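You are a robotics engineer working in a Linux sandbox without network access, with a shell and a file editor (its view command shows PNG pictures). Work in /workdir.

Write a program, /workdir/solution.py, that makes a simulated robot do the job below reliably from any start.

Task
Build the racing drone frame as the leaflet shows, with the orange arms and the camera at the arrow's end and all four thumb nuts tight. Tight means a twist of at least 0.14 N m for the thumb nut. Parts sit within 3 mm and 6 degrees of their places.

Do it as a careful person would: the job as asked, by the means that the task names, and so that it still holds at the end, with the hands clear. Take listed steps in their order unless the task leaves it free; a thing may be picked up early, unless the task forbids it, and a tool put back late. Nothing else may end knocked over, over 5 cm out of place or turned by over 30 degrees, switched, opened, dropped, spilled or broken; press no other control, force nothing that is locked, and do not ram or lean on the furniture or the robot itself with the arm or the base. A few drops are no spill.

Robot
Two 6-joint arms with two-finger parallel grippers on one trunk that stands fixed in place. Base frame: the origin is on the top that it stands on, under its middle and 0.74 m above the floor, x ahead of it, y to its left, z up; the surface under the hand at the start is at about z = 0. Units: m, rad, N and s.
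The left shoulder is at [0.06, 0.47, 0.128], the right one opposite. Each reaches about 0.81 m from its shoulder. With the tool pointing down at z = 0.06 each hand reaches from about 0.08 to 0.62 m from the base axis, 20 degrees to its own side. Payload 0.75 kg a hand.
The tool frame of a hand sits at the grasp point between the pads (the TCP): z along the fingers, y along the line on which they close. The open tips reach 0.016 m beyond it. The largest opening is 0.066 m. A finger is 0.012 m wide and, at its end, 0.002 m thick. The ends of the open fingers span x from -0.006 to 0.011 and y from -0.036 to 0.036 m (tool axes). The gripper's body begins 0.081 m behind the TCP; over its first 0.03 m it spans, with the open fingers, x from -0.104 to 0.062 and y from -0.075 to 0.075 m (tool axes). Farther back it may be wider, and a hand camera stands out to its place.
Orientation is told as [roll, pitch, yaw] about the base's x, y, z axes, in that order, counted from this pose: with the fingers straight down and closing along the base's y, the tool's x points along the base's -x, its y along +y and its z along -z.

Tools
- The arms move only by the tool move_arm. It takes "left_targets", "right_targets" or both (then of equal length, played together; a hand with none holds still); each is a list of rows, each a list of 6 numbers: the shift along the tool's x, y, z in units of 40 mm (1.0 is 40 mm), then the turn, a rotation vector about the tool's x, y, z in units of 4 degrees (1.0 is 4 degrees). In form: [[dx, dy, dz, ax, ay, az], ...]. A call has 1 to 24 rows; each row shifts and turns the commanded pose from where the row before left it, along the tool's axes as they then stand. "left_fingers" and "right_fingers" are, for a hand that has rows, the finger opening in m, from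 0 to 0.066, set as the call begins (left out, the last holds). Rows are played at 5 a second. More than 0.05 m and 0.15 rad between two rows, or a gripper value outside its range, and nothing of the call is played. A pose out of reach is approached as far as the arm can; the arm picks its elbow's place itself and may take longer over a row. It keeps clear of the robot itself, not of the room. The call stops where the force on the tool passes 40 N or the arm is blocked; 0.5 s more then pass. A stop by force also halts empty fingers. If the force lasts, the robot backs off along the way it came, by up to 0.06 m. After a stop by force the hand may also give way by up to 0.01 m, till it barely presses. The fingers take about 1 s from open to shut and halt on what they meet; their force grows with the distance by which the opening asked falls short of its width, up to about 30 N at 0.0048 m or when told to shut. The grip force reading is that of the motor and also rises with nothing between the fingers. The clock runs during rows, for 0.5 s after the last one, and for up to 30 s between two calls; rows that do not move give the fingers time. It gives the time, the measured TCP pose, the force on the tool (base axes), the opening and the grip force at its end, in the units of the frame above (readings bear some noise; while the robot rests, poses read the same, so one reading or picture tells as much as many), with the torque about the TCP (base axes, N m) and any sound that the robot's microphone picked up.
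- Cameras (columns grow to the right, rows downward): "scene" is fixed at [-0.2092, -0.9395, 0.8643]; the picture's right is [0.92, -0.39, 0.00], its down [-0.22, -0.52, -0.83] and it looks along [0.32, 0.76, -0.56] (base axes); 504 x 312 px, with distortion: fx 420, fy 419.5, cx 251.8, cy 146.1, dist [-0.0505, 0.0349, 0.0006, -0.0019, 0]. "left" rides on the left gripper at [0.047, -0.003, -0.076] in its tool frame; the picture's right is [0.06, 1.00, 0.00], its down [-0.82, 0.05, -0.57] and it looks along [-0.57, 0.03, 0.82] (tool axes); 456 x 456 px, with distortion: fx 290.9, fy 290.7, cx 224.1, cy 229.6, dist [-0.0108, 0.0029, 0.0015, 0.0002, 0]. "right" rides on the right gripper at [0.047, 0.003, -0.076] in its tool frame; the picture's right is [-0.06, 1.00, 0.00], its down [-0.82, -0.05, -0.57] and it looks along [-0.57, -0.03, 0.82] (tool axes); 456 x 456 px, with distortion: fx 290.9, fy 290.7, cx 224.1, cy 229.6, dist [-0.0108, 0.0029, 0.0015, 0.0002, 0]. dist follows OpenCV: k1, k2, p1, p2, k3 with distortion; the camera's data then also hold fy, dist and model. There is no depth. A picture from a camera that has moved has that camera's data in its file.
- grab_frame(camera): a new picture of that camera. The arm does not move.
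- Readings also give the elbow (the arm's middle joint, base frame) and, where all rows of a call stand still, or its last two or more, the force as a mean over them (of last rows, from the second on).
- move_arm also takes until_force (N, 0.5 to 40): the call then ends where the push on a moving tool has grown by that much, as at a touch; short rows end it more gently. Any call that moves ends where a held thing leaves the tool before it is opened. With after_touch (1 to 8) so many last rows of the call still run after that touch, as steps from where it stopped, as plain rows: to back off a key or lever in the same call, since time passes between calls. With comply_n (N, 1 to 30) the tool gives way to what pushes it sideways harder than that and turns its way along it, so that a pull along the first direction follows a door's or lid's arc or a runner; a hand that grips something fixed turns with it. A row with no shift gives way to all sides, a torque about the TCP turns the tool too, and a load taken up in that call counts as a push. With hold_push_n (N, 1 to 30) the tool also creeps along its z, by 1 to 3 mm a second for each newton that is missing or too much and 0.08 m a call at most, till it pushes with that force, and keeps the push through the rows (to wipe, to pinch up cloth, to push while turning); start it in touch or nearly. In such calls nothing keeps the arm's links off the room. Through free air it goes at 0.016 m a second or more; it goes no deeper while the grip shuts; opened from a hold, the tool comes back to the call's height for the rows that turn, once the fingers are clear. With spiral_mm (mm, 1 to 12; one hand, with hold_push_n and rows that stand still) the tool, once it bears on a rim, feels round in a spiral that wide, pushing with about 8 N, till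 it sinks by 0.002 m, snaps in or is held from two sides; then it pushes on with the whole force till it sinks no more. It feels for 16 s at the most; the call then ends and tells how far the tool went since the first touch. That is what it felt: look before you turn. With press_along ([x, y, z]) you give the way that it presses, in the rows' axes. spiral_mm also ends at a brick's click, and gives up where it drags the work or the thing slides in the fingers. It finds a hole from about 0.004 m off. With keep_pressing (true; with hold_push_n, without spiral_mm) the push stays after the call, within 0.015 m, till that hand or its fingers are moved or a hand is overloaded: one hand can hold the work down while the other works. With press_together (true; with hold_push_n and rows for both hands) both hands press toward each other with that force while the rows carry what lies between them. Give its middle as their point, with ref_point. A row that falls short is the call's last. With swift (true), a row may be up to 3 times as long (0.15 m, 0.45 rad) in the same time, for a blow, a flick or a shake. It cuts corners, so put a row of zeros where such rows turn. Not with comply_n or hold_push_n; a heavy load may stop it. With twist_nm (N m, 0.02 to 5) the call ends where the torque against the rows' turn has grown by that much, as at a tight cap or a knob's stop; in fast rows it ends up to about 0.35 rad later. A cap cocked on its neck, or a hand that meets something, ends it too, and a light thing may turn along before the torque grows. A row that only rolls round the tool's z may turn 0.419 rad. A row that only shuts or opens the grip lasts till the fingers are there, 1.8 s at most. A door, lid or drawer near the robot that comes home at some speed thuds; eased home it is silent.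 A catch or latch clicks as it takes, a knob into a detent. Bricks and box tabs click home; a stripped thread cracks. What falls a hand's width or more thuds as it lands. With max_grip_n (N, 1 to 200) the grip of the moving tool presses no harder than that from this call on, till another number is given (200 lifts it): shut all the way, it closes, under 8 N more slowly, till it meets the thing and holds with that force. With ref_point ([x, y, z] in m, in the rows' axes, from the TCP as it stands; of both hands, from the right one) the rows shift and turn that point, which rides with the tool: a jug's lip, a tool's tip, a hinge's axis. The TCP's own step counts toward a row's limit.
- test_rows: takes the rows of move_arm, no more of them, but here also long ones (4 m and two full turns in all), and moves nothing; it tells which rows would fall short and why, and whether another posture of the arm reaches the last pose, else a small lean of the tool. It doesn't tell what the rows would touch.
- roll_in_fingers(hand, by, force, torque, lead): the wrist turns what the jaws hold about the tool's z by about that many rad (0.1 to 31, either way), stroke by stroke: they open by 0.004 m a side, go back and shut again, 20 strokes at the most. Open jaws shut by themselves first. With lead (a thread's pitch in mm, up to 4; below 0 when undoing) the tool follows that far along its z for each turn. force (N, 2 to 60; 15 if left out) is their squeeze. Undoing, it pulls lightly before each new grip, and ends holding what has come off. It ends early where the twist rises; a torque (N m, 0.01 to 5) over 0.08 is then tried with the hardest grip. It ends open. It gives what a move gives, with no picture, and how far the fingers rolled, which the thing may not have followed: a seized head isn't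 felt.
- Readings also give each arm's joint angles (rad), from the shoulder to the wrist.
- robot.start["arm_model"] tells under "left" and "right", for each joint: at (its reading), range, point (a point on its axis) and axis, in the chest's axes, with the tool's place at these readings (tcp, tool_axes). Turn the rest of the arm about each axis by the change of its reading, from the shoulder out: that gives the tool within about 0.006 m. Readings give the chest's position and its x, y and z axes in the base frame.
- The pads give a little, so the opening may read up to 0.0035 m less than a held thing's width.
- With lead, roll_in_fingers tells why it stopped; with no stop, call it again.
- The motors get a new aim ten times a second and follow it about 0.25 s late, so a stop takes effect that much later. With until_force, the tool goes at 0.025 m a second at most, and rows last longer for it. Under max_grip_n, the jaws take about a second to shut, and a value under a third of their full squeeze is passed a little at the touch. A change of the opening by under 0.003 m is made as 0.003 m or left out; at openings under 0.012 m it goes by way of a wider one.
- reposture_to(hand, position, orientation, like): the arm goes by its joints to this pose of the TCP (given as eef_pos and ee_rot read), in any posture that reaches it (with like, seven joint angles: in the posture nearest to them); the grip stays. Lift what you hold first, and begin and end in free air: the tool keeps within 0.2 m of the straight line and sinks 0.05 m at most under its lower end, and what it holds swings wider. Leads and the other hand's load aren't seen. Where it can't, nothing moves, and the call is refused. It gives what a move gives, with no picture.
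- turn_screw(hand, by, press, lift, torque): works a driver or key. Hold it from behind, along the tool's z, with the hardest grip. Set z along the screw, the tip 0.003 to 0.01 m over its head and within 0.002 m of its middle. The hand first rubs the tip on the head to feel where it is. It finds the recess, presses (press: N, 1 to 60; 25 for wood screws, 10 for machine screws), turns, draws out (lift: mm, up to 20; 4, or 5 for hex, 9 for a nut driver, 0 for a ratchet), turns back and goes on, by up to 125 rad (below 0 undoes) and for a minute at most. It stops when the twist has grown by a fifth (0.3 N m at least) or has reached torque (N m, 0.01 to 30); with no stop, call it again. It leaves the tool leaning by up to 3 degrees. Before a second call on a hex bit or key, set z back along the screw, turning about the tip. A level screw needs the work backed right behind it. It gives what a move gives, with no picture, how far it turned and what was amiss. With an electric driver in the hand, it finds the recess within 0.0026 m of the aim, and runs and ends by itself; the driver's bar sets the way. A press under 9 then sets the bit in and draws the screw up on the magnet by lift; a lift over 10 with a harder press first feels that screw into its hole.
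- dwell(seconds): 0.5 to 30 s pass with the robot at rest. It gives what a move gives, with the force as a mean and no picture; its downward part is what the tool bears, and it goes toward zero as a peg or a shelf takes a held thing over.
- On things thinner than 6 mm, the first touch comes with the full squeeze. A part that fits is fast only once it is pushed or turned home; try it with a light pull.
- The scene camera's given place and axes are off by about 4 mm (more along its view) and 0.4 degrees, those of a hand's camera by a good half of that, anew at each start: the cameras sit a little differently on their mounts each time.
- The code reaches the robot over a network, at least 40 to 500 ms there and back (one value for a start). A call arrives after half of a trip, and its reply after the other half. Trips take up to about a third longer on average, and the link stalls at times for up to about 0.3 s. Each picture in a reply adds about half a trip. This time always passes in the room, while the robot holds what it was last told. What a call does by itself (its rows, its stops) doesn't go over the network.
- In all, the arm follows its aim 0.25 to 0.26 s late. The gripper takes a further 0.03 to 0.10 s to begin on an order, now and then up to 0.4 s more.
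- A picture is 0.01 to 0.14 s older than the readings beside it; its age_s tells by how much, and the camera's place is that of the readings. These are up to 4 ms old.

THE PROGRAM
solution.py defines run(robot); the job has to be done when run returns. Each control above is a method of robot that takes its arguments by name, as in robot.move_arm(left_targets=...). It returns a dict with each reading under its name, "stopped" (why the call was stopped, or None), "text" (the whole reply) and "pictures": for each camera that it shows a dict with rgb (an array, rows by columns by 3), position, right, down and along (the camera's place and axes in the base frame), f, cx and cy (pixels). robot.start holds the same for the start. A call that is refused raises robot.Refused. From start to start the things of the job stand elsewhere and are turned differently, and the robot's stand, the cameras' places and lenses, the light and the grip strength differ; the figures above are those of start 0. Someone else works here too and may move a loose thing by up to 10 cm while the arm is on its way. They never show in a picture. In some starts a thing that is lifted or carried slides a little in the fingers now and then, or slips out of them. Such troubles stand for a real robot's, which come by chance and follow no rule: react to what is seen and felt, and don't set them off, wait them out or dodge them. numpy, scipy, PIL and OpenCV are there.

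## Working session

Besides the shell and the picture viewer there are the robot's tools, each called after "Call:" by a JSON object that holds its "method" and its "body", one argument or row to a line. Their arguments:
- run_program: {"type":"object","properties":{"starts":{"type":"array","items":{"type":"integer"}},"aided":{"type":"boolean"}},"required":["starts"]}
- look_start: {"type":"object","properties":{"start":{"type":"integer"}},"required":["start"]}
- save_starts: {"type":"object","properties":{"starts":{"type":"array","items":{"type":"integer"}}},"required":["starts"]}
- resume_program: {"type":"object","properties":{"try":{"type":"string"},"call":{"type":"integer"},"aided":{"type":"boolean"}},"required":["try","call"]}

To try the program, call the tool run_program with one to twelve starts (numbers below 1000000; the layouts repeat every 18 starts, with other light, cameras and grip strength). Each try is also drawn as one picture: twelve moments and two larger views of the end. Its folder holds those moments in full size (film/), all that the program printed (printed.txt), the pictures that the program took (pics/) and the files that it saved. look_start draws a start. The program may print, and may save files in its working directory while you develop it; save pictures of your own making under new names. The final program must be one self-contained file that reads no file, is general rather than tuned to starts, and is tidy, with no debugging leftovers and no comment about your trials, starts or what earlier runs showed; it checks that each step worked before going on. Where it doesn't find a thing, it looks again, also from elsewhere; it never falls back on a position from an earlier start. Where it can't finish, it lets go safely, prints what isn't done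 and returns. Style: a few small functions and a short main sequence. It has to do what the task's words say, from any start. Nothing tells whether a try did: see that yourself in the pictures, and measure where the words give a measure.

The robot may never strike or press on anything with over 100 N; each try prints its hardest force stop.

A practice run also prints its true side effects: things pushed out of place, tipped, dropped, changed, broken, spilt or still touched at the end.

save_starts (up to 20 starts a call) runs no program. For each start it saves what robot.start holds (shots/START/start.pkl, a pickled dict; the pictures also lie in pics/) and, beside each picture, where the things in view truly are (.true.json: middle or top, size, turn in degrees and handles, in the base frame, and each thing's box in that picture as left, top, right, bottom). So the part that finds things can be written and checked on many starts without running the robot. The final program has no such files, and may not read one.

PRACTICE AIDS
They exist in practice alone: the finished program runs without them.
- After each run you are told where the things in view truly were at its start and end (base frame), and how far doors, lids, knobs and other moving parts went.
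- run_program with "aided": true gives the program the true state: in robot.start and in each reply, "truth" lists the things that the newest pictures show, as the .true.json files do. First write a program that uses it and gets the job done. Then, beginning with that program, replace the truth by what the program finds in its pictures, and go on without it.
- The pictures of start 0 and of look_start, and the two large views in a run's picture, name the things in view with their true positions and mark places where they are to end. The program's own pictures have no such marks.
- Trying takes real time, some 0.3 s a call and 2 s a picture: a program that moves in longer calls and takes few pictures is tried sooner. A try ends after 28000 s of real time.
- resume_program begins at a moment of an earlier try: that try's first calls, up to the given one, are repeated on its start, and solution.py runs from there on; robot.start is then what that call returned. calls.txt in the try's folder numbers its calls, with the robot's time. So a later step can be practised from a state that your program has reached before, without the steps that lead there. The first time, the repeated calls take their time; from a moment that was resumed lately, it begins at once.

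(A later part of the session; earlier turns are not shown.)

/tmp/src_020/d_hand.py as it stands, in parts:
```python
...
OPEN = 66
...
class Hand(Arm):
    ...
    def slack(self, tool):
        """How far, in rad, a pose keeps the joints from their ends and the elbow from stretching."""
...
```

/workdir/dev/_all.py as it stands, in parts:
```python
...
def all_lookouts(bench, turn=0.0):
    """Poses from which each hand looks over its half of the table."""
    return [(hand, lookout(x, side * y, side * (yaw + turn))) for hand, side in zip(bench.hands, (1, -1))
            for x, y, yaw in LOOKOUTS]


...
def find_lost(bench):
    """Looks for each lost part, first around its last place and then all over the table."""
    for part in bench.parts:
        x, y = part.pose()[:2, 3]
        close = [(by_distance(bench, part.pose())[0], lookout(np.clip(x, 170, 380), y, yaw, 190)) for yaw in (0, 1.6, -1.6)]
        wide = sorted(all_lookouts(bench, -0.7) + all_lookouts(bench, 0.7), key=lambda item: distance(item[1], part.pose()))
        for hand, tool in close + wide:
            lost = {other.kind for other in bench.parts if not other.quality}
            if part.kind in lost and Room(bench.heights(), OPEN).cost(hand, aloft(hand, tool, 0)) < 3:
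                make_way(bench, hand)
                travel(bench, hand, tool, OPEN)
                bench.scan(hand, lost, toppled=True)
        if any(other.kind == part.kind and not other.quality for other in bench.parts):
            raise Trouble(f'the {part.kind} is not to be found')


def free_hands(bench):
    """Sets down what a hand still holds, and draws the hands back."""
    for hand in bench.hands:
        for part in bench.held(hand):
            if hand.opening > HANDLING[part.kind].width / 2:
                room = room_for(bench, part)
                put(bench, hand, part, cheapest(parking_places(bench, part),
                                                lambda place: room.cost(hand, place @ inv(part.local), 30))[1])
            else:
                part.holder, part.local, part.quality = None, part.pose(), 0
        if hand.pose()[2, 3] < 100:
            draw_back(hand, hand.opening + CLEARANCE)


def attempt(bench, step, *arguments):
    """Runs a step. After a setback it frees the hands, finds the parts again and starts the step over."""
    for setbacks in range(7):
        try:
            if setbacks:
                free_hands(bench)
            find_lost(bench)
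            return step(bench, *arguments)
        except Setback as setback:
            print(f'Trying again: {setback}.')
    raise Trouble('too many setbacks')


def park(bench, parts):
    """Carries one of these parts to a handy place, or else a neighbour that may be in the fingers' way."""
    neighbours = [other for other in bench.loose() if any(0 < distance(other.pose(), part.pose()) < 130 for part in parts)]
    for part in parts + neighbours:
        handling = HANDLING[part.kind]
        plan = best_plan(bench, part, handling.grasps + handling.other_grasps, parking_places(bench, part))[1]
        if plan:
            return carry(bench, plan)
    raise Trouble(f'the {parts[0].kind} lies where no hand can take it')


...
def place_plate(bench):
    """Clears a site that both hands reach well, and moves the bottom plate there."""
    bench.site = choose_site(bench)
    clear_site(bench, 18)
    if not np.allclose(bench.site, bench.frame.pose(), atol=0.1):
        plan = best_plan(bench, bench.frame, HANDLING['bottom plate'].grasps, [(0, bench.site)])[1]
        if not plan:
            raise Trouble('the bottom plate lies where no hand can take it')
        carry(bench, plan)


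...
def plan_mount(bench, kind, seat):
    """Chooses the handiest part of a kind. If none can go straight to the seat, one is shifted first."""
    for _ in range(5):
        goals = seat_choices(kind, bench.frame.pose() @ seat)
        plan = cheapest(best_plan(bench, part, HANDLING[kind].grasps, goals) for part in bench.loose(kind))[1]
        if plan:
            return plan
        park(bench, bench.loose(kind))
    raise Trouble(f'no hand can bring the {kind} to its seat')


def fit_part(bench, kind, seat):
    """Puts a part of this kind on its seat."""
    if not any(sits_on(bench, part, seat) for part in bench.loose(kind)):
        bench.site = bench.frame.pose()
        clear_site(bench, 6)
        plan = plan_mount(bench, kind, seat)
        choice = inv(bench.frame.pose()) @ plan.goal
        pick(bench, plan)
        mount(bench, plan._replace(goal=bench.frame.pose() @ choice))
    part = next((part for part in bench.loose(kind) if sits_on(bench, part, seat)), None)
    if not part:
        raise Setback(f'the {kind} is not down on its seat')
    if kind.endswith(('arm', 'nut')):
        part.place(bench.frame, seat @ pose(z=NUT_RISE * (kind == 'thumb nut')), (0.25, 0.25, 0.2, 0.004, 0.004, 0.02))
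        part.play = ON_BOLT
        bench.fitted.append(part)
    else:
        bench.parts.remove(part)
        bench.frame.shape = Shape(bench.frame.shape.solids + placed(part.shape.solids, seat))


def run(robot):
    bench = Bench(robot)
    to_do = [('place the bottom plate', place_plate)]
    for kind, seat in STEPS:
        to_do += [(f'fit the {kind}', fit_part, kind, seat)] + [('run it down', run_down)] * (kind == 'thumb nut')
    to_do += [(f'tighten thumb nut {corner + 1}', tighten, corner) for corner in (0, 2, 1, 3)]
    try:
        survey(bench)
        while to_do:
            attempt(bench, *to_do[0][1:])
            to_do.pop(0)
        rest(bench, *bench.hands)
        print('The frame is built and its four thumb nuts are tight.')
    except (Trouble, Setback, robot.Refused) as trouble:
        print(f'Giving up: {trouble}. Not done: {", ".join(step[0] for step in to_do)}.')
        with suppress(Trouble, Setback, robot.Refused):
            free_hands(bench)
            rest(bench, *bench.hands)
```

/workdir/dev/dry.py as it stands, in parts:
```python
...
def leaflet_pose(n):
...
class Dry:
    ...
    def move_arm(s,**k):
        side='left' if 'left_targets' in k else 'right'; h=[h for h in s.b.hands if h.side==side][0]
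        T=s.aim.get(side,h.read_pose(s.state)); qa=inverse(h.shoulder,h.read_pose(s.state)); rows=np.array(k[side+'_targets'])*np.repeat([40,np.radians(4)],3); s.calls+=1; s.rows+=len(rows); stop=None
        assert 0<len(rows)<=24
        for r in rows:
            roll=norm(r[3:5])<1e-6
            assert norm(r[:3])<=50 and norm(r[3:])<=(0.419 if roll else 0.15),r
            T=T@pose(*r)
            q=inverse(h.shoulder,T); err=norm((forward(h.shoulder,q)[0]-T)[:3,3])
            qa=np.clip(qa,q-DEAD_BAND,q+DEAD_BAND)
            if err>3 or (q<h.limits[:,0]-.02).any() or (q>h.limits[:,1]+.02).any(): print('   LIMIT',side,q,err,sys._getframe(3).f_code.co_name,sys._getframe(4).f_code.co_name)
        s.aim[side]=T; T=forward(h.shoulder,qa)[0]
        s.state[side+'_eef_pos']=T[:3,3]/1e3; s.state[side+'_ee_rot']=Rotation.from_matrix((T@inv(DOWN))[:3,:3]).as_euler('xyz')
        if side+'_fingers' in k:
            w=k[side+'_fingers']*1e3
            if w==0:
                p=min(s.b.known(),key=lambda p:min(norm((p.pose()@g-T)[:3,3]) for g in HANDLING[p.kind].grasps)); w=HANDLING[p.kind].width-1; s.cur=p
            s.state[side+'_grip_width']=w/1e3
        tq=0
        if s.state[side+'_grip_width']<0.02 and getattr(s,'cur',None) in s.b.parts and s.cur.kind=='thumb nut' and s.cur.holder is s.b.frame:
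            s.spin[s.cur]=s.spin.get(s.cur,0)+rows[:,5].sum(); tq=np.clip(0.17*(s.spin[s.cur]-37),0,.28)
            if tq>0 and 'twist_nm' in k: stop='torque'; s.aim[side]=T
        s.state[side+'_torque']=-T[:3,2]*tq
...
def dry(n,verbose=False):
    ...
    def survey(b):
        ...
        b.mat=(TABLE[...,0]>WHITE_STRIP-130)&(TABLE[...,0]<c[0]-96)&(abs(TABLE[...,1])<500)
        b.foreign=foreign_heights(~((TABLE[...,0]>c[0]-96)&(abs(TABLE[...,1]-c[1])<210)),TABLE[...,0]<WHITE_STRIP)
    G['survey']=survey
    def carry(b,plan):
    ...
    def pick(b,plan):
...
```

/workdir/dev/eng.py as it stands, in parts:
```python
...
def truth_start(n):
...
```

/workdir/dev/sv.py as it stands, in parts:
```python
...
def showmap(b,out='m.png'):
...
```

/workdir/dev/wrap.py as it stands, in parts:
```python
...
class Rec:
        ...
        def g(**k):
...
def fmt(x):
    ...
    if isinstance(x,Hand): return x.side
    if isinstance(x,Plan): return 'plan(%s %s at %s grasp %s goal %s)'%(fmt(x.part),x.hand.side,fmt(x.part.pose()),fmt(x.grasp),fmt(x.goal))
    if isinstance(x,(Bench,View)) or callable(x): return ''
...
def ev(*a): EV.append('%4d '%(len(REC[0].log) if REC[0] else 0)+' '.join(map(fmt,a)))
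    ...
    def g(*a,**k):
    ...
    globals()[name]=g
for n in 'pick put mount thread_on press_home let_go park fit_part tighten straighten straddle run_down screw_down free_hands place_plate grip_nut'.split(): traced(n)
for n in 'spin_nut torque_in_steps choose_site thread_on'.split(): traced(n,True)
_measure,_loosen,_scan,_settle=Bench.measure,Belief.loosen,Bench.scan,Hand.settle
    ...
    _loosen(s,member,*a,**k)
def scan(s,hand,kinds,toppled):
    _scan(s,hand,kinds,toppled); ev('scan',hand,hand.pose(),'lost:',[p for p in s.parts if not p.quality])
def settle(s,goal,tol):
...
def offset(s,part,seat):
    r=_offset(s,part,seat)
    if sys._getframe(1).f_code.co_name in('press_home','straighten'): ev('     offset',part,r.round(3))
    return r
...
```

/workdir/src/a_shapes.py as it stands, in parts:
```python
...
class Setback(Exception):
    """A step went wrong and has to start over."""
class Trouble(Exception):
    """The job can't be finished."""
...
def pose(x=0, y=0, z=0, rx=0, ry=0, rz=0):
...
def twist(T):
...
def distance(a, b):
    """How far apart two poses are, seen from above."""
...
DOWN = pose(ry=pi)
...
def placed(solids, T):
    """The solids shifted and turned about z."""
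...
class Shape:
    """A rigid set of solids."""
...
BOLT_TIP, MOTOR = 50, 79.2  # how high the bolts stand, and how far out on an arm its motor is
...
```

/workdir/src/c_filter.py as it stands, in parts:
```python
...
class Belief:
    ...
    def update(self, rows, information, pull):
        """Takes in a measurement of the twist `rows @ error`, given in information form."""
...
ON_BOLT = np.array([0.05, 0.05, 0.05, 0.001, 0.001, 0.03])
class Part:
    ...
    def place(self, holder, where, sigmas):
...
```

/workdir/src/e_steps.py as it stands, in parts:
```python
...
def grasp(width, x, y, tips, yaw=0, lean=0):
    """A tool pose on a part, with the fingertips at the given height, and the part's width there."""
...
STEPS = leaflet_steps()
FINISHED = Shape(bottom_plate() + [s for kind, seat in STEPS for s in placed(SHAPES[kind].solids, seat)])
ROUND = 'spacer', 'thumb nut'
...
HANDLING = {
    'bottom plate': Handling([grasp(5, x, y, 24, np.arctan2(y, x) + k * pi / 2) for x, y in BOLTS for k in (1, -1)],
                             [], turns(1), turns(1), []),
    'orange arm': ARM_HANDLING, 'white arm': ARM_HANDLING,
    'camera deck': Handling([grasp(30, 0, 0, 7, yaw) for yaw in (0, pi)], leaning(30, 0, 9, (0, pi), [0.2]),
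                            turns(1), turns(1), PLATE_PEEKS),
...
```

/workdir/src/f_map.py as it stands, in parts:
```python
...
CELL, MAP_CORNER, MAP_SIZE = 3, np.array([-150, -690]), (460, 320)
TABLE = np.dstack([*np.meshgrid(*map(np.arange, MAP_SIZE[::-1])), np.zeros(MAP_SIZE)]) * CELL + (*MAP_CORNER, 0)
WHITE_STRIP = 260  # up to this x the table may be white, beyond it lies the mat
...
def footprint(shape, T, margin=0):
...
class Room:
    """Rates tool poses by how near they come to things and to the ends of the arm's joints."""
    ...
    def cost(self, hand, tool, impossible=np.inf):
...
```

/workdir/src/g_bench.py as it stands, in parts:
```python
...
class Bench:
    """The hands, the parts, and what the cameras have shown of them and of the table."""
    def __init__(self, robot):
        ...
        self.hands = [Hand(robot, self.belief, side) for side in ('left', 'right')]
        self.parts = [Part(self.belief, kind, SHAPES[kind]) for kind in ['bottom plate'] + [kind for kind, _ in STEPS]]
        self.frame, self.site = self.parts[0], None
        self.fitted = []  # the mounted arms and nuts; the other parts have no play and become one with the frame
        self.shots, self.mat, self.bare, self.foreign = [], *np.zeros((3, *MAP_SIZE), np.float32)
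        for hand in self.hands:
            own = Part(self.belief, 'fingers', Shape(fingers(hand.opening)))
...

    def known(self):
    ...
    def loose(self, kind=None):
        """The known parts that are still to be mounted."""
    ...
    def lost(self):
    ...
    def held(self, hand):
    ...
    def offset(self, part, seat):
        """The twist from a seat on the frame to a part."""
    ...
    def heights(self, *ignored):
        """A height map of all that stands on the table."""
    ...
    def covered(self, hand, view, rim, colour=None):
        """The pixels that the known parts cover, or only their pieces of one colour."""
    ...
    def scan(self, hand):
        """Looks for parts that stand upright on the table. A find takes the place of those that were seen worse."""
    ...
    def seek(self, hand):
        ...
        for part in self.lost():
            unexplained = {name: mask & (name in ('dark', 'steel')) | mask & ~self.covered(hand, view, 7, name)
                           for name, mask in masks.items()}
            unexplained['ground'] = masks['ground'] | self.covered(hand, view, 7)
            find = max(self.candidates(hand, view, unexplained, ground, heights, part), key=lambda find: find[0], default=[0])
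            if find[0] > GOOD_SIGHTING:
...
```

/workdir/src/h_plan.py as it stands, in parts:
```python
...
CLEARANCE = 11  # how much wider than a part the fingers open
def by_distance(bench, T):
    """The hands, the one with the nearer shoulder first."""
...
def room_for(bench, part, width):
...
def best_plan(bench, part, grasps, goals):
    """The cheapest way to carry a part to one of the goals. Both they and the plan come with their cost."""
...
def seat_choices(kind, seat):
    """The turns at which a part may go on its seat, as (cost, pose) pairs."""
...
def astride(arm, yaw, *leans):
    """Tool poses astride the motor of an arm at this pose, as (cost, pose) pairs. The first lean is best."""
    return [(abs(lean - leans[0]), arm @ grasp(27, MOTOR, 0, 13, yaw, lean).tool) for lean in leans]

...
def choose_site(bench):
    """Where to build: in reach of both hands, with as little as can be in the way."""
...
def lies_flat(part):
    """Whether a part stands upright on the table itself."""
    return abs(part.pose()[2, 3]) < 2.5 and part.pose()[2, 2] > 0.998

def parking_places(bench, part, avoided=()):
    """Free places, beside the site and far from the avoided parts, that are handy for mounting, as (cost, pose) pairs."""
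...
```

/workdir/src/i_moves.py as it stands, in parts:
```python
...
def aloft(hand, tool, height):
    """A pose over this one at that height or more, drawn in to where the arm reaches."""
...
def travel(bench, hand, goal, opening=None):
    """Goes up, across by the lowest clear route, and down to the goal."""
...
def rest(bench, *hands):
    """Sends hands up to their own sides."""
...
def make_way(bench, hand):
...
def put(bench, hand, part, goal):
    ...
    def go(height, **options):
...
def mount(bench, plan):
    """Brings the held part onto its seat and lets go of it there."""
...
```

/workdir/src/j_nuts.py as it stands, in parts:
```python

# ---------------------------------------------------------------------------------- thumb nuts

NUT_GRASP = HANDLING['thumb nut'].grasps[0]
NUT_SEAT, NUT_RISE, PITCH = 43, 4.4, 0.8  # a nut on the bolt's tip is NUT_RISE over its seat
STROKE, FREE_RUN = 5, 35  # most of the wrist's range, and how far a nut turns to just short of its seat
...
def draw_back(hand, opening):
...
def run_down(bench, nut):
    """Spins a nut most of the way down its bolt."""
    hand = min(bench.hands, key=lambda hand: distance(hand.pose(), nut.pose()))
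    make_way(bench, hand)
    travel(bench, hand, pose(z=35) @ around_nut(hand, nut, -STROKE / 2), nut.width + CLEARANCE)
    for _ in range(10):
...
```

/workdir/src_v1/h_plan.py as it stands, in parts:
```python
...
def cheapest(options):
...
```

```bash
cd /workdir; cat dev/ev.py dev/sn.py dev/sv.py dev/tt.py; cat dev/lg.py | head -40
```

```text
# replays a run's trace with the present vision and filter code
from eng import *
import eng,functools,collections
G=eng.__dict__
@functools.lru_cache(None)
def frame_shape(n): return Shape(bottom_plate()+[s for k,seat in STEPS[4:4+n] for s in placed(SHAPES[k].solids,seat)])
class Fake:
    def __init__(s,st): s.start=st
def replay(run,lo=0,hi=10**6,show=None,verbose=False):
    st,L=load(run); TR=pickle.load(open(f'/workdir/runs/{run}/trace.pkl','rb')); r=Fake(st); b=Bench(r)
    O={p.at.start:p for p in b.parts}; O.update({h.side:h for h in b.hands}); O[None]=None; out=[]; seat=None; M={}; sur=[]
    _m,_l=Bench.measure,Belief.loosen
    def measure(s,hand,view,part,*a,**k): M[part]=m=_m(s,hand,view,part,*a,**k); M['view']=view; return m
    def loosen(s,m,*a,**k):
        if sys._getframe(1).f_code.co_name=='absorb': sur.append(m.kind)
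        _l(s,m,*a,**k)
    Bench.measure,Belief.loosen=measure,loosen
    def sync(s):
        b.belief.covariance=s['cov'].copy()
        for k,v in s['hands'].items(): O[k].offset,O[k].drift,O[k].mount,O[k].joints=(x.copy() for x in v)
        for k,(h,local,q) in s['parts'].items(): O[k].holder,O[k].local,O[k].quality=O[h],local.copy(),q; O[k].play=ON_BOLT if O[k] in b.fitted else HELD if h else ON_TABLE
    started=False
    for n,ids,what,*a in TR:
        if n>hi: break
        for p in b.parts:
            if p.kind.endswith('arm') and p.at.start not in ids and p not in b.fitted: b.fitted.append(p); p.quality=1; p.place(b.frame,STEPS[len(b.fitted)-1][1],(0.25, 0.25, 0.2, 0.004, 0.004, 0.02)); p.play=ON_BOLT
        b.parts=[p for p in b.parts if p.at.start in ids or p in b.fitted]; b.frame.shape=frame_shape(len(STEPS)+1-len(b.parts))
        if what=='mount': seat=a[1]
        if what=='take': O[a[0]].take(L[n-1][2]); continue
        if not started:
            if n>=lo and what in('sync','watch'): sync(a[-1]); started=True
            else:
                if what=='place' and a[-1]=='fit_part': b.fitted.append(O[a[0]])
                continue
        if what=='sync': sync(a[0])
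        elif what=='alias': O[a[0]].local=O[a[0]].local@a[1]
        elif what=='height': O[a[0]].local[2,3]=a[1]
        elif what=='loosen': b.nudge(a[1][0]/1.2) if O[a[0]] is b.frame and a[2]!='nudge' else b.belief.loosen(O[a[0]],a[1])
        elif what=='place':
            p,h,where,sig,c=O[a[0]],O[a[1]],*a[2:]
            if c=='pick': y=where[1,3]; where=inv(h.pose())@p.pose(); where[1,3]=y
            p.place(h,where.copy(),sig)
            if c=='fit_part': p.play=ON_BOLT; b.fitted.append(p)
        elif what=='lower':
            p=O[a[0]]; e=twist(inv(b.frame.pose()@seat)@p.pose()) if a[1]=='press_home' else np.r_[0,0,p.pose()[2,3]-HANDLING[p.kind].rests[0][2,3],0,0,0]
            out.append(dict(n=n,what='lower_'+a[1],kind=p.kind,e=e))
        elif what=='watch':
            h=O[a[0]]; parts=[O[i] for i in a[1]]; r.grab_frame=lambda camera: L[n][2]; M.clear(); sur.clear(); before={p:p.seen_from(h)[0] for p in parts}
            for p in parts: p.quality=p.quality or 1
            try: b.watch(h,*parts)
            except Setback: pass
            p=parts[-1]; p.quality=p.quality or 1
            e=twist(inv(b.frame.pose()@seat)@p.pose()) if b.frame in parts[:-1] and seat is not None else np.zeros(6)
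            out.append(dict(n=n+1,what=a[2],kind=p.kind,held=p.holder is h,e=e,match=M.get(p),fmatch=M.get(b.frame) if b.frame in parts else None,sur=list(sur),moved=twist(inv(before[p])@p.seen_from(h)[0])))
            if verbose: o=out[-1]; print(n+1,a[2],p.kind,'e',e.round(2),'m %s %s'%(o['match'] and round(o['match'],2),o['fmatch'] and round(o['fmatch'],2)),'moved',o['moved'][:3].round(1),*sur)
            if show: show(n+1,b,h,parts,M['view'])
    Bench.measure,Belief.loosen=_m,_l
    return out
def report(out):
    f=lambda v:'%5.1f±%.1f'%(np.mean(v),np.std(v)) if len(v) else '    -    '
    for k in SHAPES:
        g=lambda w:[o for o in out if o['kind']==k and o['what']==w]
        ph,lo,lp,lg=g('press_home'),g('lower_press_home'),g('lower_put'),[o for o in g('let_go') if o['e'].any()]
        up=[o for o in g('pick') if o['held'] and abs(o['moved'][2])<10]; ms=[o['match'] for o in out if o['kind']==k and o.get('match') is not None]; fm=[o['fmatch'] for o in out if o['kind']==k and o.get('fmatch') is not None]
        if ms: print('%-12s n%2d on bolt x%s y%s | contact z%s table%s | lift x%s z%s | after x%s y%s z%s | match %.2f/%.2f frame %.2f/%.2f sur %d'%(k,len(ph),f([o['e'][0] for o in ph]),f([o['e'][1] for o in ph]),f([o['e'][2] for o in lo]),f([o['e'][2] for o in lp]),
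              f([o['moved'][0] for o in up]),f([o['moved'][2] for o in up]),*(f([o['e'][i] for o in lg]) for i in range(3)),np.mean(ms),min(ms),np.mean(fm or [0]),min(fm or [0]),sum(len(o.get('sur',[])) for o in out if o['kind']==k)))
def job(a):
    a=a.split(':'); return replay(a[0],*map(int,a[1:]))
if __name__=='__main__':
    import multiprocessing as mp
    if sys.argv[1]=='-v': a=sys.argv[2].split(':'); report(replay(a[0],*map(int,a[1:]),verbose=True))
    else:
        with mp.Pool(2) as P: res=P.map(job,sys.argv[1:],1)
        pickle.dump(res,open('ev.pkl','wb')); report(sum(res,[]))
# overlays of the belief recorded in a run's trace: sn.py RUN n1,n2 [box]  (belief just before that picture; n+ = before the next)
from eng import *
import functools
from c2 import ticks
@functools.lru_cache(None)
def frame_shape(n): return Shape(bottom_plate()+[s for k,seat in STEPS[4:4+n] for s in placed(SHAPES[k].solids,seat)])
class Fake:
    def __init__(s,st): s.start=st
def restore(run,n):
    st,L=load(run); TR=pickle.load(open(glob.glob(f'/workdir/runs/{run}*/trace.pkl')[0],'rb')); r=Fake(st); b=Bench(r)
    O={p.at.start:p for p in b.parts}; O.update({h.side:h for h in b.hands}); O[None]=None
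    m,ids,what,*a=next(e for e in TR if e[0]>=n-1 and e[2]=='watch'); s=a[-1]
    b.belief.covariance=s['cov'].copy()
    for k,v in s['hands'].items(): O[k].offset,O[k].drift,O[k].mount,O[k].joints=(x.copy() for x in v)
    b.parts=[p for p in b.parts if p.at.start in ids]; b.frame.shape=frame_shape(len(STEPS)+1-len(b.parts))
    for k,(h,local,q) in s['parts'].items(): O[k].holder,O[k].local,O[k].quality=O[h],local.copy(),q; O[k].play=HELD if h else ON_TABLE
    for p in b.parts:
        if p.holder is b.frame and p.kind.endswith(('arm','nut')): b.fitted.append(p); p.play=ON_BOLT
    h=O[a[0]]; h.opening=next(1000*e[2][h.side+'_grip_width'] for e in L[m::-1] if h.side+'_grip_width' in e[2])
    r.grab_frame=lambda camera: L[m][2]
    return b,h,[O[i] for i in a[1]],h.view(),m+1
if __name__=='__main__':
    ims=[]; names=[]
    for n in sys.argv[2].split(','):
        b,h,parts,v,m=restore(sys.argv[1],int(n.strip('+')))
        if n.endswith('+'):
            try: b.watch(h,*parts)
            except Setback as e: print(e)
        near=list(dict.fromkeys([*parts,*b.near(h,260)]))
        ims.append(ticks(v,[(p.shape,p.seen_from(h)[0]) for p in near],h.camera()[2,:3],(0,0,456,380),1.5)); names.append(n)
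    sheet(ims,cols=2,names=names)
# replays a run's survey pictures with the present code, and pickles the bench
from eng import *
import eng
class Fake:
    def __init__(s,st): s.start=st
def surveyed(run,fresh=False):
    st,L=load(run); r=Fake(st); b=Bench(r); H={h.side:h for h in b.hands}; n=0
    for name,k,rep in L:
        if name=='move_arm': H['left' if 'left_targets' in k else 'right'].take(rep)
        else:
            r.grab_frame=lambda camera: rep; b.scan(H[k['camera']],HANDLING,toppled=False); n+=1
            if n==10: break
    del r.grab_frame
    for h in b.hands: h.aim=h.pose()
    return b
def showmap(b,out='m.png'):
    h=b.heights(); im=np.dstack([np.clip(h*4,0,255),np.clip(b.foreign*4,0,255),b.mat*90]).astype(np.uint8)
    sheet([im.transpose(1,0,2)[::-1,::-1]],out='/workdir/dev/'+out,cols=1,sc=2.5)
if __name__=='__main__':
    b=surveyed(sys.argv[1]); showmap(b)
    part=[p for p in b.parts if p.kind=='top plate'][0]; b.site=choose_site(b); print(twist(part.pose()),twist(b.site))
    room=room_for(b,part)
    for h in b.hands:
        print(h.side,[round(room.cost(h,part.pose()@a@HANDLING[part.kind].grasps[0]),1) for a in HANDLING[part.kind].aliases])
    P=parking_places(b,part); print(len(P),sorted(c for c,_ in P)[:5])
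    pickle.dump((b.mat,b.foreign,[(p.kind,p.local) for p in b.parts]),open('/tmp/sv.pkl','wb'))
# true poses of a kind at pictures: tt.py RUN kind lo hi
from eng import *
run,kind,lo,hi=sys.argv[1:]; st,L=load(run); last=None
for i in range(int(lo),int(hi)):
    n,k,r=L[i]
    if n=='grab_frame':
        s=' | '.join('%s %s yaw %s tilt %s z %s'%(t['name'][:6],(np.array(t['centre'][:2])*1e3).round(),t['yaw'],t['tilt'],(np.array(t['foot_top_z'])*1e3).round()) for t in r['truth'] if any(x in t['name'] for x in kind.split(',')))
        if s!=last: print(i+1,s)
        last=s
import pickle,sys,numpy as np,cv2
sys.path.insert(0,'/workdir/dev')
from kin import *
np.set_printoptions(precision=4,suppress=True,linewidth=160)
def load(run):
    import glob
    return pickle.load(open(glob.glob(f'/workdir/runs/{run}*/log.pkl')[0],'rb'))
def sheet(ims,out='/workdir/dev/m.png',cols=3,sc=1.0,names=None):
    o=[]
    for i,im in enumerate(ims):
        im=np.ascontiguousarray(im[...,::-1]) if im.ndim==3 else cv2.cvtColor(im,cv2.COLOR_GRAY2BGR)
        im=cv2.resize(im,None,fx=sc,fy=sc,interpolation=cv2.INTER_CUBIC if sc>1 else cv2.INTER_AREA)
        cv2.putText(im,str(names[i] if names else i),(3,12),0,0.45,(0,255,255),1); o.append(im)
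    h=max(i.shape[0] for i in o); w=max(i.shape[1] for i in o)
    o=[cv2.copyMakeBorder(i,0,h-i.shape[0],0,w-i.shape[1],0) for i in o]
    while len(o)%cols: o.append(np.zeros_like(o[0]))
    cv2.imwrite(out,np.vstack([np.hstack(o[i:i+cols]) for i in range(0,len(o),cols)]))
```

```bash
cd /workdir; python - <<'E'
import re
p='src/h_plan.py'; s=open(p).read()
s=s.replace("grasp(27, MOTOR, 0, 13, yaw, lean).tool","grasp(30, MOTOR, 0, 3, yaw, lean).tool")
open(p,'w').write(s)
p='src/g_bench.py'; s=open(p).read()
s=s.replace("""        self.shots, self.mat, self.bare, self.foreign = [], *np.zeros((3, *MAP_SIZE), np.float32)
""","""        self.shots, self.foreign = [], np.zeros(MAP_SIZE, np.float32)
        self.mat = self.bare = np.zeros(MAP_SIZE, bool)
""")
s=s.replace("""            unexplained = {name: mask & (name in ('dark', 'steel')) | mask & ~self.covered(hand, view, 7, name)
                           for name, mask in masks.items()}
            unexplained['ground'] = masks['ground'] | self.covered(hand, view, 7)
""","""            unexplained = {name: mask * (1 - self.covered(hand, view, 7, name)) for name, mask in masks.items()}
            unexplained.update(dark=masks['dark'], steel=masks['steel'], ground=masks['ground'] | self.covered(hand, view, 7))
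""")
open(p,'w').write(s)
E
cat > src/k_main.py <<'E'


# ---------------------------------------------------------------------------------- the steps

LOOKOUTS = (360, 480, -0.5), (380, 270, -1.05), (360, 180, 0), (180, 60, 2.1), (200, 240, 1.05)


def lookout(x, y, yaw, z=250):
    return pose(x, y, z, rz=yaw) @ DOWN @ pose(ry=0.26)


def all_lookouts(bench, turn=0.0):
    """Poses from which each hand looks over its half of the table."""
    return [(hand, lookout(x, side * y, side * (yaw + turn))) for hand, side in zip(bench.hands, (1, -1))
            for x, y, yaw in LOOKOUTS]


def survey(bench):
    for hand, tool in all_lookouts(bench):
        make_way(bench, hand)
        hand.go(tool)
        bench.scan(hand)


def find_lost(bench):
    """Looks for each lost part, first around its last place and then all over the table."""
    while bench.lost():
        part = bench.lost()[0]
        x, y = part.pose()[:2, 3]
        close = [(by_distance(bench, part.pose())[0], lookout(np.clip(x, 170, 380), y, yaw, 190)) for yaw in (0, 1.6, -1.6)]
        wide = sorted(all_lookouts(bench, -0.7) + all_lookouts(bench, 0.7), key=lambda item: distance(item[1], part.pose()))
        for hand, tool in close + wide:
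            if not part.quality and Room(bench.heights(), OPEN).cost(hand, aloft(hand, tool, 0)) < 3:
                make_way(bench, hand)
                travel(bench, hand, tool, OPEN)
                bench.seek(hand)
        if not part.quality:
            raise Trouble(f'the {part.kind} is not to be found')


def free_hands(bench):
    """Sets down what a hand still holds, and draws the hands back."""
    for hand in bench.hands:
        for part in bench.held(hand):
            if hand.opening > part.width / 2:
                room = room_for(bench, part, part.width)
                places = parking_places(bench, part) + [(100, part.pose())]
                put(bench, hand, part, cheapest(places, lambda place: room.cost(hand, place @ inv(part.local), 30))[1])
            else:
                part.holder, part.local, part.quality = None, part.pose(), 0
        if hand.pose()[2, 3] < 100:
            draw_back(hand, hand.opening + CLEARANCE)


def attempt(bench, step, *arguments):
    """Runs a step. After a setback it frees the hands, finds the parts again and starts the step over."""
    for setbacks in range(8):
        try:
            if setbacks:
                free_hands(bench)
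            find_lost(bench)
            return step(bench, *arguments)
        except Setback as setback:
            print(f'Trying again: {setback}.')
    raise Trouble('too many setbacks')


def park(bench, parts):
    """Carries one of these parts to a handy place, or else a neighbour that may be in the fingers' way."""
    neighbours = [other for other in bench.loose() if other not in parts
                  and any(distance(other.pose(), part.pose()) < 130 for part in parts)]
    for part in parts + neighbours:
        handling, places = HANDLING[part.kind], parking_places(bench, part, parts * (part in neighbours))
        plan = best_plan(bench, part, handling.grasps + handling.other_grasps, places)[1]
        if plan:
            return carry(bench, plan)
    raise Trouble(f'the {parts[0].kind} lies where no hand can take it')


def clear_site(bench, margin):
    """Carries away what lies where the frame is to grow."""
    taken = footprint(FINISHED, bench.site, margin)
    for _ in range(20):
        in_the_way = [part for part in bench.loose() if (taken & footprint(part.shape, part.pose())).any()]
        if not in_the_way:
            return
        park(bench, in_the_way)
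    raise Trouble('there is no room for the frame')


def place_plate(bench):
    """Clears a site that both hands reach well, and moves the bottom plate there."""
    bench.site = choose_site(bench)
    clear_site(bench, 15)
    if not np.allclose(bench.site, bench.frame.pose(), atol=0.1):
        plan = best_plan(bench, bench.frame, HANDLING['bottom plate'].grasps, [(0, bench.site)])[1]
        if not plan:
            raise Trouble('the bottom plate lies where no hand can take it')
        carry(bench, plan)


def seated(bench, kind, seat):
    """The loose part of that kind which is seen on the seat, if any. A nut counts once it rests on the bolt."""
    limits = np.array([2.5, 2.5, 4.5 + NUT_RISE * (kind == 'thumb nut'), 0.1, 0.1, 0.2 if kind in ROUND else 0.08])
    for part in bench.loose(kind):
        if any((abs(bench.offset(part, seat @ alias)) < limits).all() for alias in HANDLING[kind].aliases):
            return part
    return None


def plan_mount(bench, kind, seat):
    """Chooses the handiest part of a kind. If none can go straight to the seat, one is shifted first."""
    for _ in range(5):
        goals = seat_choices(kind, bench.frame.pose() @ seat)
        plan = cheapest(best_plan(bench, part, HANDLING[kind].grasps, goals) for part in bench.loose(kind))[1]
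        if plan:
            return plan
        park(bench, bench.loose(kind))
    raise Trouble(f'no hand can bring the {kind} to its seat')


def fit_part(bench, kind, seat):
    """Puts a part of this kind on its seat. A nut is also run down its bolt."""
    if not seated(bench, kind, seat):
        bench.site = bench.frame.pose()
        clear_site(bench, 6)
        plan = plan_mount(bench, kind, seat)
        choice = inv(bench.frame.pose()) @ plan.goal
        pick(bench, plan)
        mount(bench, plan._replace(goal=bench.frame.pose() @ choice))
    part = seated(bench, kind, seat)
    if not part:
        raise Setback(f'the {kind} is not down on its seat')
    if not kind.endswith(('arm', 'nut')):
        bench.parts.remove(part)
        bench.frame.shape = Shape(bench.frame.shape.solids + placed(part.shape.solids, seat))
        return
    rise = (NUT_RISE - PITCH * part.turned / (2 * pi)) * (kind == 'thumb nut')
    part.place(bench.frame, seat @ pose(z=rise), (0.25, 0.25, 0.2, 0.004, 0.004, 0.02))
    part.play = ON_BOLT
    if kind == 'thumb nut':
        run_down(bench, part)
    bench.fitted.append(part)


def run(robot):
    bench = Bench(robot)
    to_do = [('place the bottom plate', place_plate), *((f'fit the {kind}', fit_part, kind, seat) for kind, seat in STEPS)]
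    to_do += [(f'straighten arm {corner + 1}', straighten, corner) for corner in (0, 1, 3)]
    to_do += [('tighten nut 1', tighten, 0, True), ('straighten arm 3', straighten, 2)]
    to_do += [(f'tighten nut {corner + 1}', tighten, corner) for corner in (2, 1, 3)]
    try:
        survey(bench)
        while to_do:
            attempt(bench, *to_do[0][1:])
            to_do.pop(0)
        rest(bench, *bench.hands)
        print('The frame is built and its four thumb nuts are tight.')
    except (Trouble, Setback, robot.Refused) as trouble:
        print(f'Giving up: {trouble}. Not done: {", ".join(step[0] for step in to_do)}.')
        with suppress(Trouble, Setback, robot.Refused):
            free_hands(bench)
            rest(bench, *bench.hands)
E
python - <<'E'
p='/workdir/src/j_nuts.py'; s=open(p).read()
s=s.replace("""NUT_GRASP = HANDLING['thumb nut'].grasps[0]
""","""NUT_GRASP = HANDLING['thumb nut'].grasps[0]
""")
s=s.replace("""    hand = min(bench.hands, key=lambda hand: distance(hand.pose(), nut.pose()))
    make_way(bench, hand)
""","""    hand, nut.width = min(bench.hands, key=lambda hand: distance(hand.pose(), nut.pose())), NUT_GRASP.width
    make_way(bench, hand)
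""")
open(p,'w').write(s)

p='/workdir/dev/wrap.py'; s=open(p).read()
s=s.replace("straighten straddle run_down","straighten grip_motor run_down").replace("'spin_nut torque_in_steps choose_site thread_on'","'long_stroke firm_stroke idle_torque choose_site thread_on swing_of'")
s=s.replace("""    if isinstance(x,Plan): return 'plan(%s %s at %s grasp %s goal %s)'%(fmt(x.part),x.hand.side,fmt(x.part.pose()),fmt(x.grasp),fmt(x.goal))""","""    if isinstance(x,Plan): return 'plan(%s %s at %s grasp %s goal %s)'%(fmt(x.part),x.hand.side,fmt(x.part.pose()),fmt(x.grasp.tool),fmt(x.goal))""")
s=s.replace("""def scan(s,hand,kinds,toppled):
    _scan(s,hand,kinds,toppled); ev('scan',hand,hand.pose(),'lost:',[p for p in s.parts if not p.quality])""","""def scan(s,hand):
    _scan(s,hand); ev('scan',hand,hand.pose(),'lost:',s.lost())
_seek=Bench.seek
def seek(s,hand):
    was=s.lost(); _seek(s,hand); ev('seek',hand,hand.pose(),'lost:',s.lost(),'found:',[[p,p.pose(),p.quality] for p in was if p.quality])
Bench.seek=seek""")
s=s.replace("in('press_home','straighten')","in('press_home',)")
open(p,'w').write(s)

p='/workdir/dev/dry.py'; s=open(p).read()
s=s.replace("""p=min(s.b.known(),key=lambda p:min(norm((p.pose()@g-T)[:3,3]) for g in HANDLING[p.kind].grasps)); w=HANDLING[p.kind].width-1; s.cur=p""",
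"""p,g=min(((p,g) for p in s.b.known() for g in HANDLING[p.kind].grasps+HANDLING[p.kind].other_grasps),key=lambda pg:norm((pg[0].pose()@pg[1].tool-T)[:3,3])); w=g.width-1; s.cur=p""")
s=s.replace("""        b.foreign=""","""        b.bare=b.mat|(TABLE[...,0]<WHITE_STRIP)&(TABLE[...,0]>-100)&(abs(TABLE[...,1])<600)
        b.foreign=""")
s=s.replace("if s.state[side+'_grip_width']<0.02 and getattr(s,'cur',None) in s.b.parts and s.cur.kind=='thumb nut' and s.cur.holder is s.b.frame:","if s.state[side+'_grip_width']<0.02 and getattr(s,'cur',None) in s.b.parts and s.cur.kind=='thumb nut' and s.cur.holder is s.b.frame:")
open(p,'w').write(s)
E
cd dev; export OMP_NUM_THREADS=1 OPENBLAS_NUM_THREADS=1; (timeout 550 python dry.py 0 1 2 6 > d0.txt 2>&1 &  timeout 550 python dry.py 3 5 7 8 > d1.txt 2>&1; wait); cat d0.txt d1.txt
```

```text
Traceback (most recent call last):
  File "/workdir/dev/dry.py", line 63, in <module>
    for n in sys.argv[1:]: dry(int(n))
                           ~~~^^^^^^^^
  File "/workdir/dev/dry.py", line 58, in dry
    t0=time.process_time(); run(r)
                            ~~~^^^
  File "/workdir/dev/_all.py", line 1590, in run
    attempt(bench, *to_do[0][1:])
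    ~~~~~~~^^^^^^^^^^^^^^^^^^^^^^
  File "/workdir/dev/_all.py", line 1497, in attempt
    return step(bench, *arguments)
  File "/workdir/dev/_all.py", line 1528, in place_plate
    bench.site = choose_site(bench)
                 ~~~~~~~~~~~^^^^^^^
  File "/workdir/dev/_all.py", line 1101, in choose_site
    for site in [plate] * lies_flat(bench.frame) + sites:
                ~~~~~~~~^~~~~~~~~~~~~~~~~~~~~~~~
TypeError: can't multiply sequence by non-int of type 'numpy.bool'
Traceback (most recent call last):
  File "/workdir/dev/dry.py", line 63, in <module>
    for n in sys.argv[1:]: dry(int(n))
                           ~~~^^^^^^^^
  File "/workdir/dev/dry.py", line 58, in dry
    t0=time.process_time(); run(r)
                            ~~~^^^
  File "/workdir/dev/_all.py", line 1590, in run
    attempt(bench, *to_do[0][1:])
    ~~~~~~~^^^^^^^^^^^^^^^^^^^^^^
  File "/workdir/dev/_all.py", line 1497, in attempt
    return step(bench, *arguments)
  File "/workdir/dev/_all.py", line 1528, in place_plate
    bench.site = choose_site(bench)
                 ~~~~~~~~~~~^^^^^^^
  File "/workdir/dev/_all.py", line 1101, in choose_site
    for site in [plate] * lies_flat(bench.frame) + sites:
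                ~~~~~~~~^~~~~~~~~~~~~~~~~~~~~~~~
TypeError: can't multiply sequence by non-int of type 'numpy.bool'
```

```bash
cd /workdir; python - <<'E'
p='src/h_plan.py'; s=open(p).read()
s=s.replace("    return abs(part.pose()[2, 3]) < 2.5 and part.pose()[2, 2] > 0.998","    return bool(abs(part.pose()[2, 3]) < 2.5 and part.pose()[2, 2] > 0.998)")
open(p,'w').write(s)
E
cd dev; export OMP_NUM_THREADS=1 OPENBLAS_NUM_THREADS=1; (timeout 550 python dry.py 0 1 2 6 > d0.txt 2>&1 &  timeout 550 python dry.py 3 5 7 8 > d1.txt 2>&1; wait); cat d0.txt d1.txt
```

```text
The frame is built and its four thumb nuts are tight.
0 cpu 10 calls 749 rows 2545 pics 215 site [220.   15.   -1.6] l:cam l l:top l l:bot l l l l l l r r r r l r r r r
The frame is built and its four thumb nuts are tight.
1 cpu 13 calls 794 rows 2767 pics 230 site [200.   0.   0.] r:spa r r:spa r l:top l l:bot l l l:ora l l l l:whi l l r r r r l l r r r r
The frame is built and its four thumb nuts are tight.
2 cpu 11 calls 758 rows 2744 pics 215 site [240.   15.    3.1] r:cam r r:top r l:bot l l l l l r r r r r r r r r r
  missing thumb nut
The frame is built and its four thumb nuts are tight.
6 cpu 12 calls 768 rows 2669 pics 220 site [220.   15.   -1.6] r:top r r:thu r l:bot l l l l l r r r l r:spa r l r r r r r
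The frame is built and its four thumb nuts are tight.
3 cpu 13 calls 797 rows 2961 pics 230 site [220.   15.    3.1] r:spa r l:spa l r:spa r l:bot l l l:ora l l l l l l r r r l r l r r:thu r l
  missing white arm
The frame is built and its four thumb nuts are tight.
5 cpu 13 calls 770 rows 2745 pics 220 site [200.   0.   0.] r:cam r r:spa r l:bot l l l r l:whi l l r r r r r r r r r r
Giving up: the spacer lies where no hand can take it. Not done: fit the spacer, fit the spacer, fit the top plate, fit the thumb nut, fit the thumb nut, fit the thumb nut, fit the thumb nut, straighten arm 1, straighten arm 2, straighten arm 4, tighten nut 1, straighten arm 3, tighten nut 3, tighten nut 2, tighten nut 4.
7 cpu 7 calls 153 rows 590 pics 80 site [240. -15.   0.] l:cam l l:bot l l l l l l l r
  missing spacer
The frame is built and its four thumb nuts are tight.
8 cpu 9 calls 761 rows 2699 pics 215 site [200.   0.   0.] l:top l r:bot r l l:ora l l l l r r r r r l r r r r
```

```bash
cd /workdir/dev; export OMP_NUM_THREADS=1 OPENBLAS_NUM_THREADS=1; (timeout 550 python dry.py 9 10 11 12 13 14 16 17 > d0.txt 2>&1 &  cat > /tmp/d7.py <<'E'
import sys; sys.path.insert(0,'/workdir/dev')
from dry import *
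b=dry(7,True)
for p in b.parts: print(p.kind, twist(p.pose()).round(1))
for k,T in truth_start(7): print(k,twist(T).round(1))
from sv import showmap
showmap(b)
E
python /tmp/d7.py; wait); cat d0.txt
```

```text
Giving up: the spacer lies where no hand can take it. Not done: fit the spacer, fit the spacer, fit the top plate, fit the thumb nut, fit the thumb nut, fit the thumb nut, fit the thumb nut, straighten arm 1, straighten arm 2, straighten arm 4, tighten nut 1, straighten arm 3, tighten nut 3, tighten nut 2, tighten nut 4.
bottom plate [240. -15.   0.   0.   0.   0.]
orange arm [272.   17.    4.    0.    0.    0.8]
orange arm [272.  -47.    4.    0.    0.   -0.8]
white arm [208.  -47.    4.   -0.   -0.   -2.4]
white arm [208.   17.    4.    0.    0.    2.4]
spacer [513.  -54.    0.    0.    0.   -0.8]
spacer [ 507.  -109.     0.    -0.    -0.    -2.4]
top plate [295.  197.    0.    0.    0.   -1.2]
thumb nut [152.  -39.    0.   -0.   -0.   -1.7]
thumb nut [ 260.  -136.     0.     0.     0.    -1.2]
thumb nut [244.  -94.    0.    0.    0.   -1.3]
thumb nut [375.  -82.    0.    0.    0.    0.1]
bottom plate [139.  257.3   0.    0.    0.   -0. ]
orange arm [259.8 352.    1.    0.   -0.    1.5]
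orange arm [335.  429.9   1.   -0.   -0.   -1.7]
white arm [389.7 516.6   1.   -0.   -0.   -1.4]
white arm [446.4 311.7   1.    0.   -0.    2. ]
camera deck [375.9  44.6   0.    0.    0.    2.6]
top plate [295.  197.    0.    0.    0.   -1.2]
spacer [411.  -83.    0.   -0.   -0.   -2.8]
spacer [407.  198.    0.    0.    0.    2.5]
spacer [513.  -54.    0.    0.    0.   -0.8]
spacer [ 507.  -109.     0.    -0.    -0.    -2.4]
thumb nut [152.  -39.    0.   -0.   -0.   -1.7]
thumb nut [ 260.  -136.     0.     0.     0.    -1.2]
thumb nut [244.  -94.    0.    0.    0.   -1.3]
thumb nut [375.  -82.    0.    0.    0.    0.1]
The frame is built and its four thumb nuts are tight.
9 cpu 15 calls 761 rows 2757 pics 215 site [220.   15.    3.1] r:top r l:bot l l l l l l r r r r:spa r l r r r r r
The frame is built and its four thumb nuts are tight.
10 cpu 16 calls 784 rows 2779 pics 225 site [200.   0.   0.] l:spa l l:top l r:thu r l:bot l l l l l r l r r l l r r r r:thu r r
Giving up: the thumb nut lies where no hand can take it. Not done: fit the thumb nut, straighten arm 1, straighten arm 2, straighten arm 4, tighten nut 1, straighten arm 3, tighten nut 3, tighten nut 2, tighten nut 4.
11 cpu 15 calls 392 rows 1708 pics 168 site [220.  15.   0.] r:cam r l:top l r:thu r l:bot l l l l l r r l l l l r r r
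The frame is built and its four thumb nuts are tight.
12 cpu 12 calls 777 rows 2624 pics 225 site [220.   15.   -1.6] r:cam r r:top r l:bot l l l:ora l l l l r r r r l:spa l l r r r r r
The frame is built and its four thumb nuts are tight.
13 cpu 13 calls 771 rows 2754 pics 220 site [200.   0.   0.] r:cam r r:top r l:bot l l l l l r l l r r:spa r r r r r r r
The frame is built and its four thumb nuts are tight.
14 cpu 12 calls 751 rows 2564 pics 215 site [220.   15.    1.6] l:cam l r:spa r l:bot l l l l l l r r r r r r r r r
The frame is built and its four thumb nuts are tight.
16 cpu 12 calls 766 rows 2695 pics 220 site [220.  15.   0.] r:top r r:bot r l l:ora l l l l r r r r r:spa r r r r r r r
The frame is built and its four thumb nuts are tight.
17 cpu 12 calls 779 rows 2681 pics 225 site [220.  15.   0.] r:spa r l:bot l l l l l:whi l l l:cam l l r r r r:spa r l r r r r r
```

```bash
cd /workdir/dev; export OMP_NUM_THREADS=1 OPENBLAS_NUM_THREADS=1; diff /tmp/src_020/f_map.py ../src/f_map.py; grep -n "spacer\|thumb" /tmp/src_020/e_steps.py; cat > /tmp/d7.py <<'E'
import sys; sys.path.insert(0,'/workdir/dev')
from dry import *
n=int(sys.argv[1]); kind=sys.argv[2]
b=dry(n,True)
print(leaflet_pose(n)['centre'])
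for part in b.loose(kind):
    print(twist(part.pose()).round(0), 'places',len(parking_places(b,part)))
    H=HANDLING[kind]
    for held in H.grasps+H.other_grasps:
        room=room_for(b,part,held.width)
        for h in b.hands:
            cs=[room.cost(h,part.pose()@a@held.tool) for a in H.aliases]; sl=max(h.slack(part.pose()@a@held.tool) for a in H.aliases)
            if sl>0.1: print('  lean %.2f'%np.arccos(-held.tool[2,2]),h.side,'best',round(min(cs),1),'slack',round(sl,2))
from sv import showmap
showmap(b)
E
python /tmp/d7.py 11 'thumb nut'; python /tmp/d7.py 7 spacer
```

```text
50c50
<     body = np.mgrid[-104:70:9j, -75:75:7j, -81:-141:2j].reshape(3, -1).T
---
>     body = np.mgrid[-104:70:9j, -75:75:7j, -72:-141:2j].reshape(3, -1).T
10:            *(('spacer', seat) for seat in on_bolts(16)), ('top plate', pose(z=40)),
11:            *(('thumb nut', seat) for seat in on_bolts(43))]
29:ROUND = 'spacer', 'thumb nut'
42:    'spacer': Handling(12, [grasp(0, 0, 11)], leaning(10, 0.35, 0.8),
44:    'thumb nut': Handling(19.4, [grasp(0, 0, 4.5)], leaning(4.5, 0.35, 0.8, pi - 0.8), turns(16),
Giving up: the thumb nut lies where no hand can take it. Not done: fit the thumb nut, straighten arm 1, straighten arm 2, straighten arm 4, tighten nut 1, straighten arm 3, tighten nut 3, tighten nut 2, tighten nut 4.
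Giving up: the spacer lies where no hand can take it. Not done: fit the spacer, fit the spacer, fit the top plate, fit the thumb nut, fit the thumb nut, fit the thumb nut, fit the thumb nut, straighten arm 1, straighten arm 2, straighten arm 4, tighten nut 1, straighten arm 3, tighten nut 3, tighten nut 2, tighten nut 4.Traceback (most recent call last):
  File "/tmp/d7.py", line 5, in <module>
    print(leaflet_pose(n)['centre'])
          ~~~~~~~~~~~~~~~^^^^^^^^^^
TypeError: 'NoneType' object is not subscriptable
Traceback (most recent call last):
  File "/tmp/d7.py", line 5, in <module>
    print(leaflet_pose(n)['centre'])
          ~~~~~~~~~~~~~~~^^^^^^^^^^
TypeError: 'NoneType' object is not subscriptable
```

```bash
cd /workdir/dev; export OMP_NUM_THREADS=1 OPENBLAS_NUM_THREADS=1; sed -i "s/print(leaflet_pose(n)\['centre'\])//" /tmp/d7.py; python /tmp/d7.py 11 'thumb nut'; python /tmp/d7.py 7 spacer; python - <<'E'
from dry import *
for n in range(18):
    t=leaflet_pose(n); print(n, t and (t['centre'],t['yaw']), [twist(T)[:2].round(0) for k,T in truth_start(n) if T[0,3]>480])
E
```

```text
Giving up: the thumb nut lies where no hand can take it. Not done: fit the thumb nut, straighten arm 1, straighten arm 2, straighten arm 4, tighten nut 1, straighten arm 3, tighten nut 3, tighten nut 2, tighten nut 4.
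[ 494. -115.    0.    0.    0.   -1.] places 3576
  lean 0.00 right best inf slack 0.36
  lean 0.35 right best inf slack 0.55
  lean 0.35 right best inf slack 0.62
  lean 0.90 left best inf slack 0.24
  lean 0.90 right best inf slack 0.7
  lean 0.90 left best inf slack 0.24
  lean 0.90 right best inf slack 0.7
  lean 1.57 right best inf slack 0.4
  lean 1.57 right best inf slack 0.31
Giving up: the spacer lies where no hand can take it. Not done: fit the spacer, fit the spacer, fit the top plate, fit the thumb nut, fit the thumb nut, fit the thumb nut, fit the thumb nut, straighten arm 1, straighten arm 2, straighten arm 4, tighten nut 1, straighten arm 3, tighten nut 3, tighten nut 2, tighten nut 4.
[513. -54.   0.   0.   0.  -1.] places 3288
  lean 0.35 right best inf slack 0.41
  lean 0.35 right best inf slack 0.44
  lean 0.90 left best inf slack 0.34
  lean 0.90 right best inf slack 0.57
  lean 0.90 left best inf slack 0.39
  lean 0.90 right best inf slack 0.57
  lean 1.57 left best inf slack 0.17
  lean 1.57 right best inf slack 0.33
  lean 1.57 left best inf slack 0.17
  lean 1.57 right best inf slack 0.32
[ 507. -109.    0.   -0.   -0.   -2.] places 3288
  lean 0.00 right best inf slack 0.29
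  lean 0.35 right best inf slack 0.55
  lean 0.35 right best inf slack 0.58
  lean 0.90 left best inf slack 0.24
  lean 0.90 right best inf slack 0.69
  lean 0.90 left best inf slack 0.24
  lean 0.90 right best inf slack 0.69
  lean 1.57 left best inf slack 0.12
  lean 1.57 right best inf slack 0.39
  lean 1.57 left best inf slack 0.12
  lean 1.57 right best inf slack 0.39
0 ([0.604, 0.063, 0.133], -92.0) []
1 ([0.546, 0.186, 0.133], -90.0) []
2 None []
3 None []
4 None [array([499., -74.]), array([ 593., -289.])]
5 ([0.535, 0.032, 0.133], -89.0) []
6 ([0.629, 0.13, 0.133], -89.0) [array([491., -32.])]
7 None [array([513., -54.]), array([ 507., -109.])]
8 ([0.577, -0.003, 0.133], -90.0) []
9 None [array([ 493., -137.])]
10 ([0.628, 0.184, 0.133], -89.0) [array([487., 319.]), array([ 547., -102.])]
11 None [array([ 494., -115.])]
12 ([0.562, 0.049, 0.133], -89.0) [array([ 516., -314.])]
13 ([0.542, 0.168, 0.133], -90.0) []
14 ([0.57, 0.134, 0.133], -88.0) [array([ 500., -196.])]
15 None [array([ 601., -216.])]
16 None []
17 None [array([487., 234.]), array([485.,  -9.])]
```

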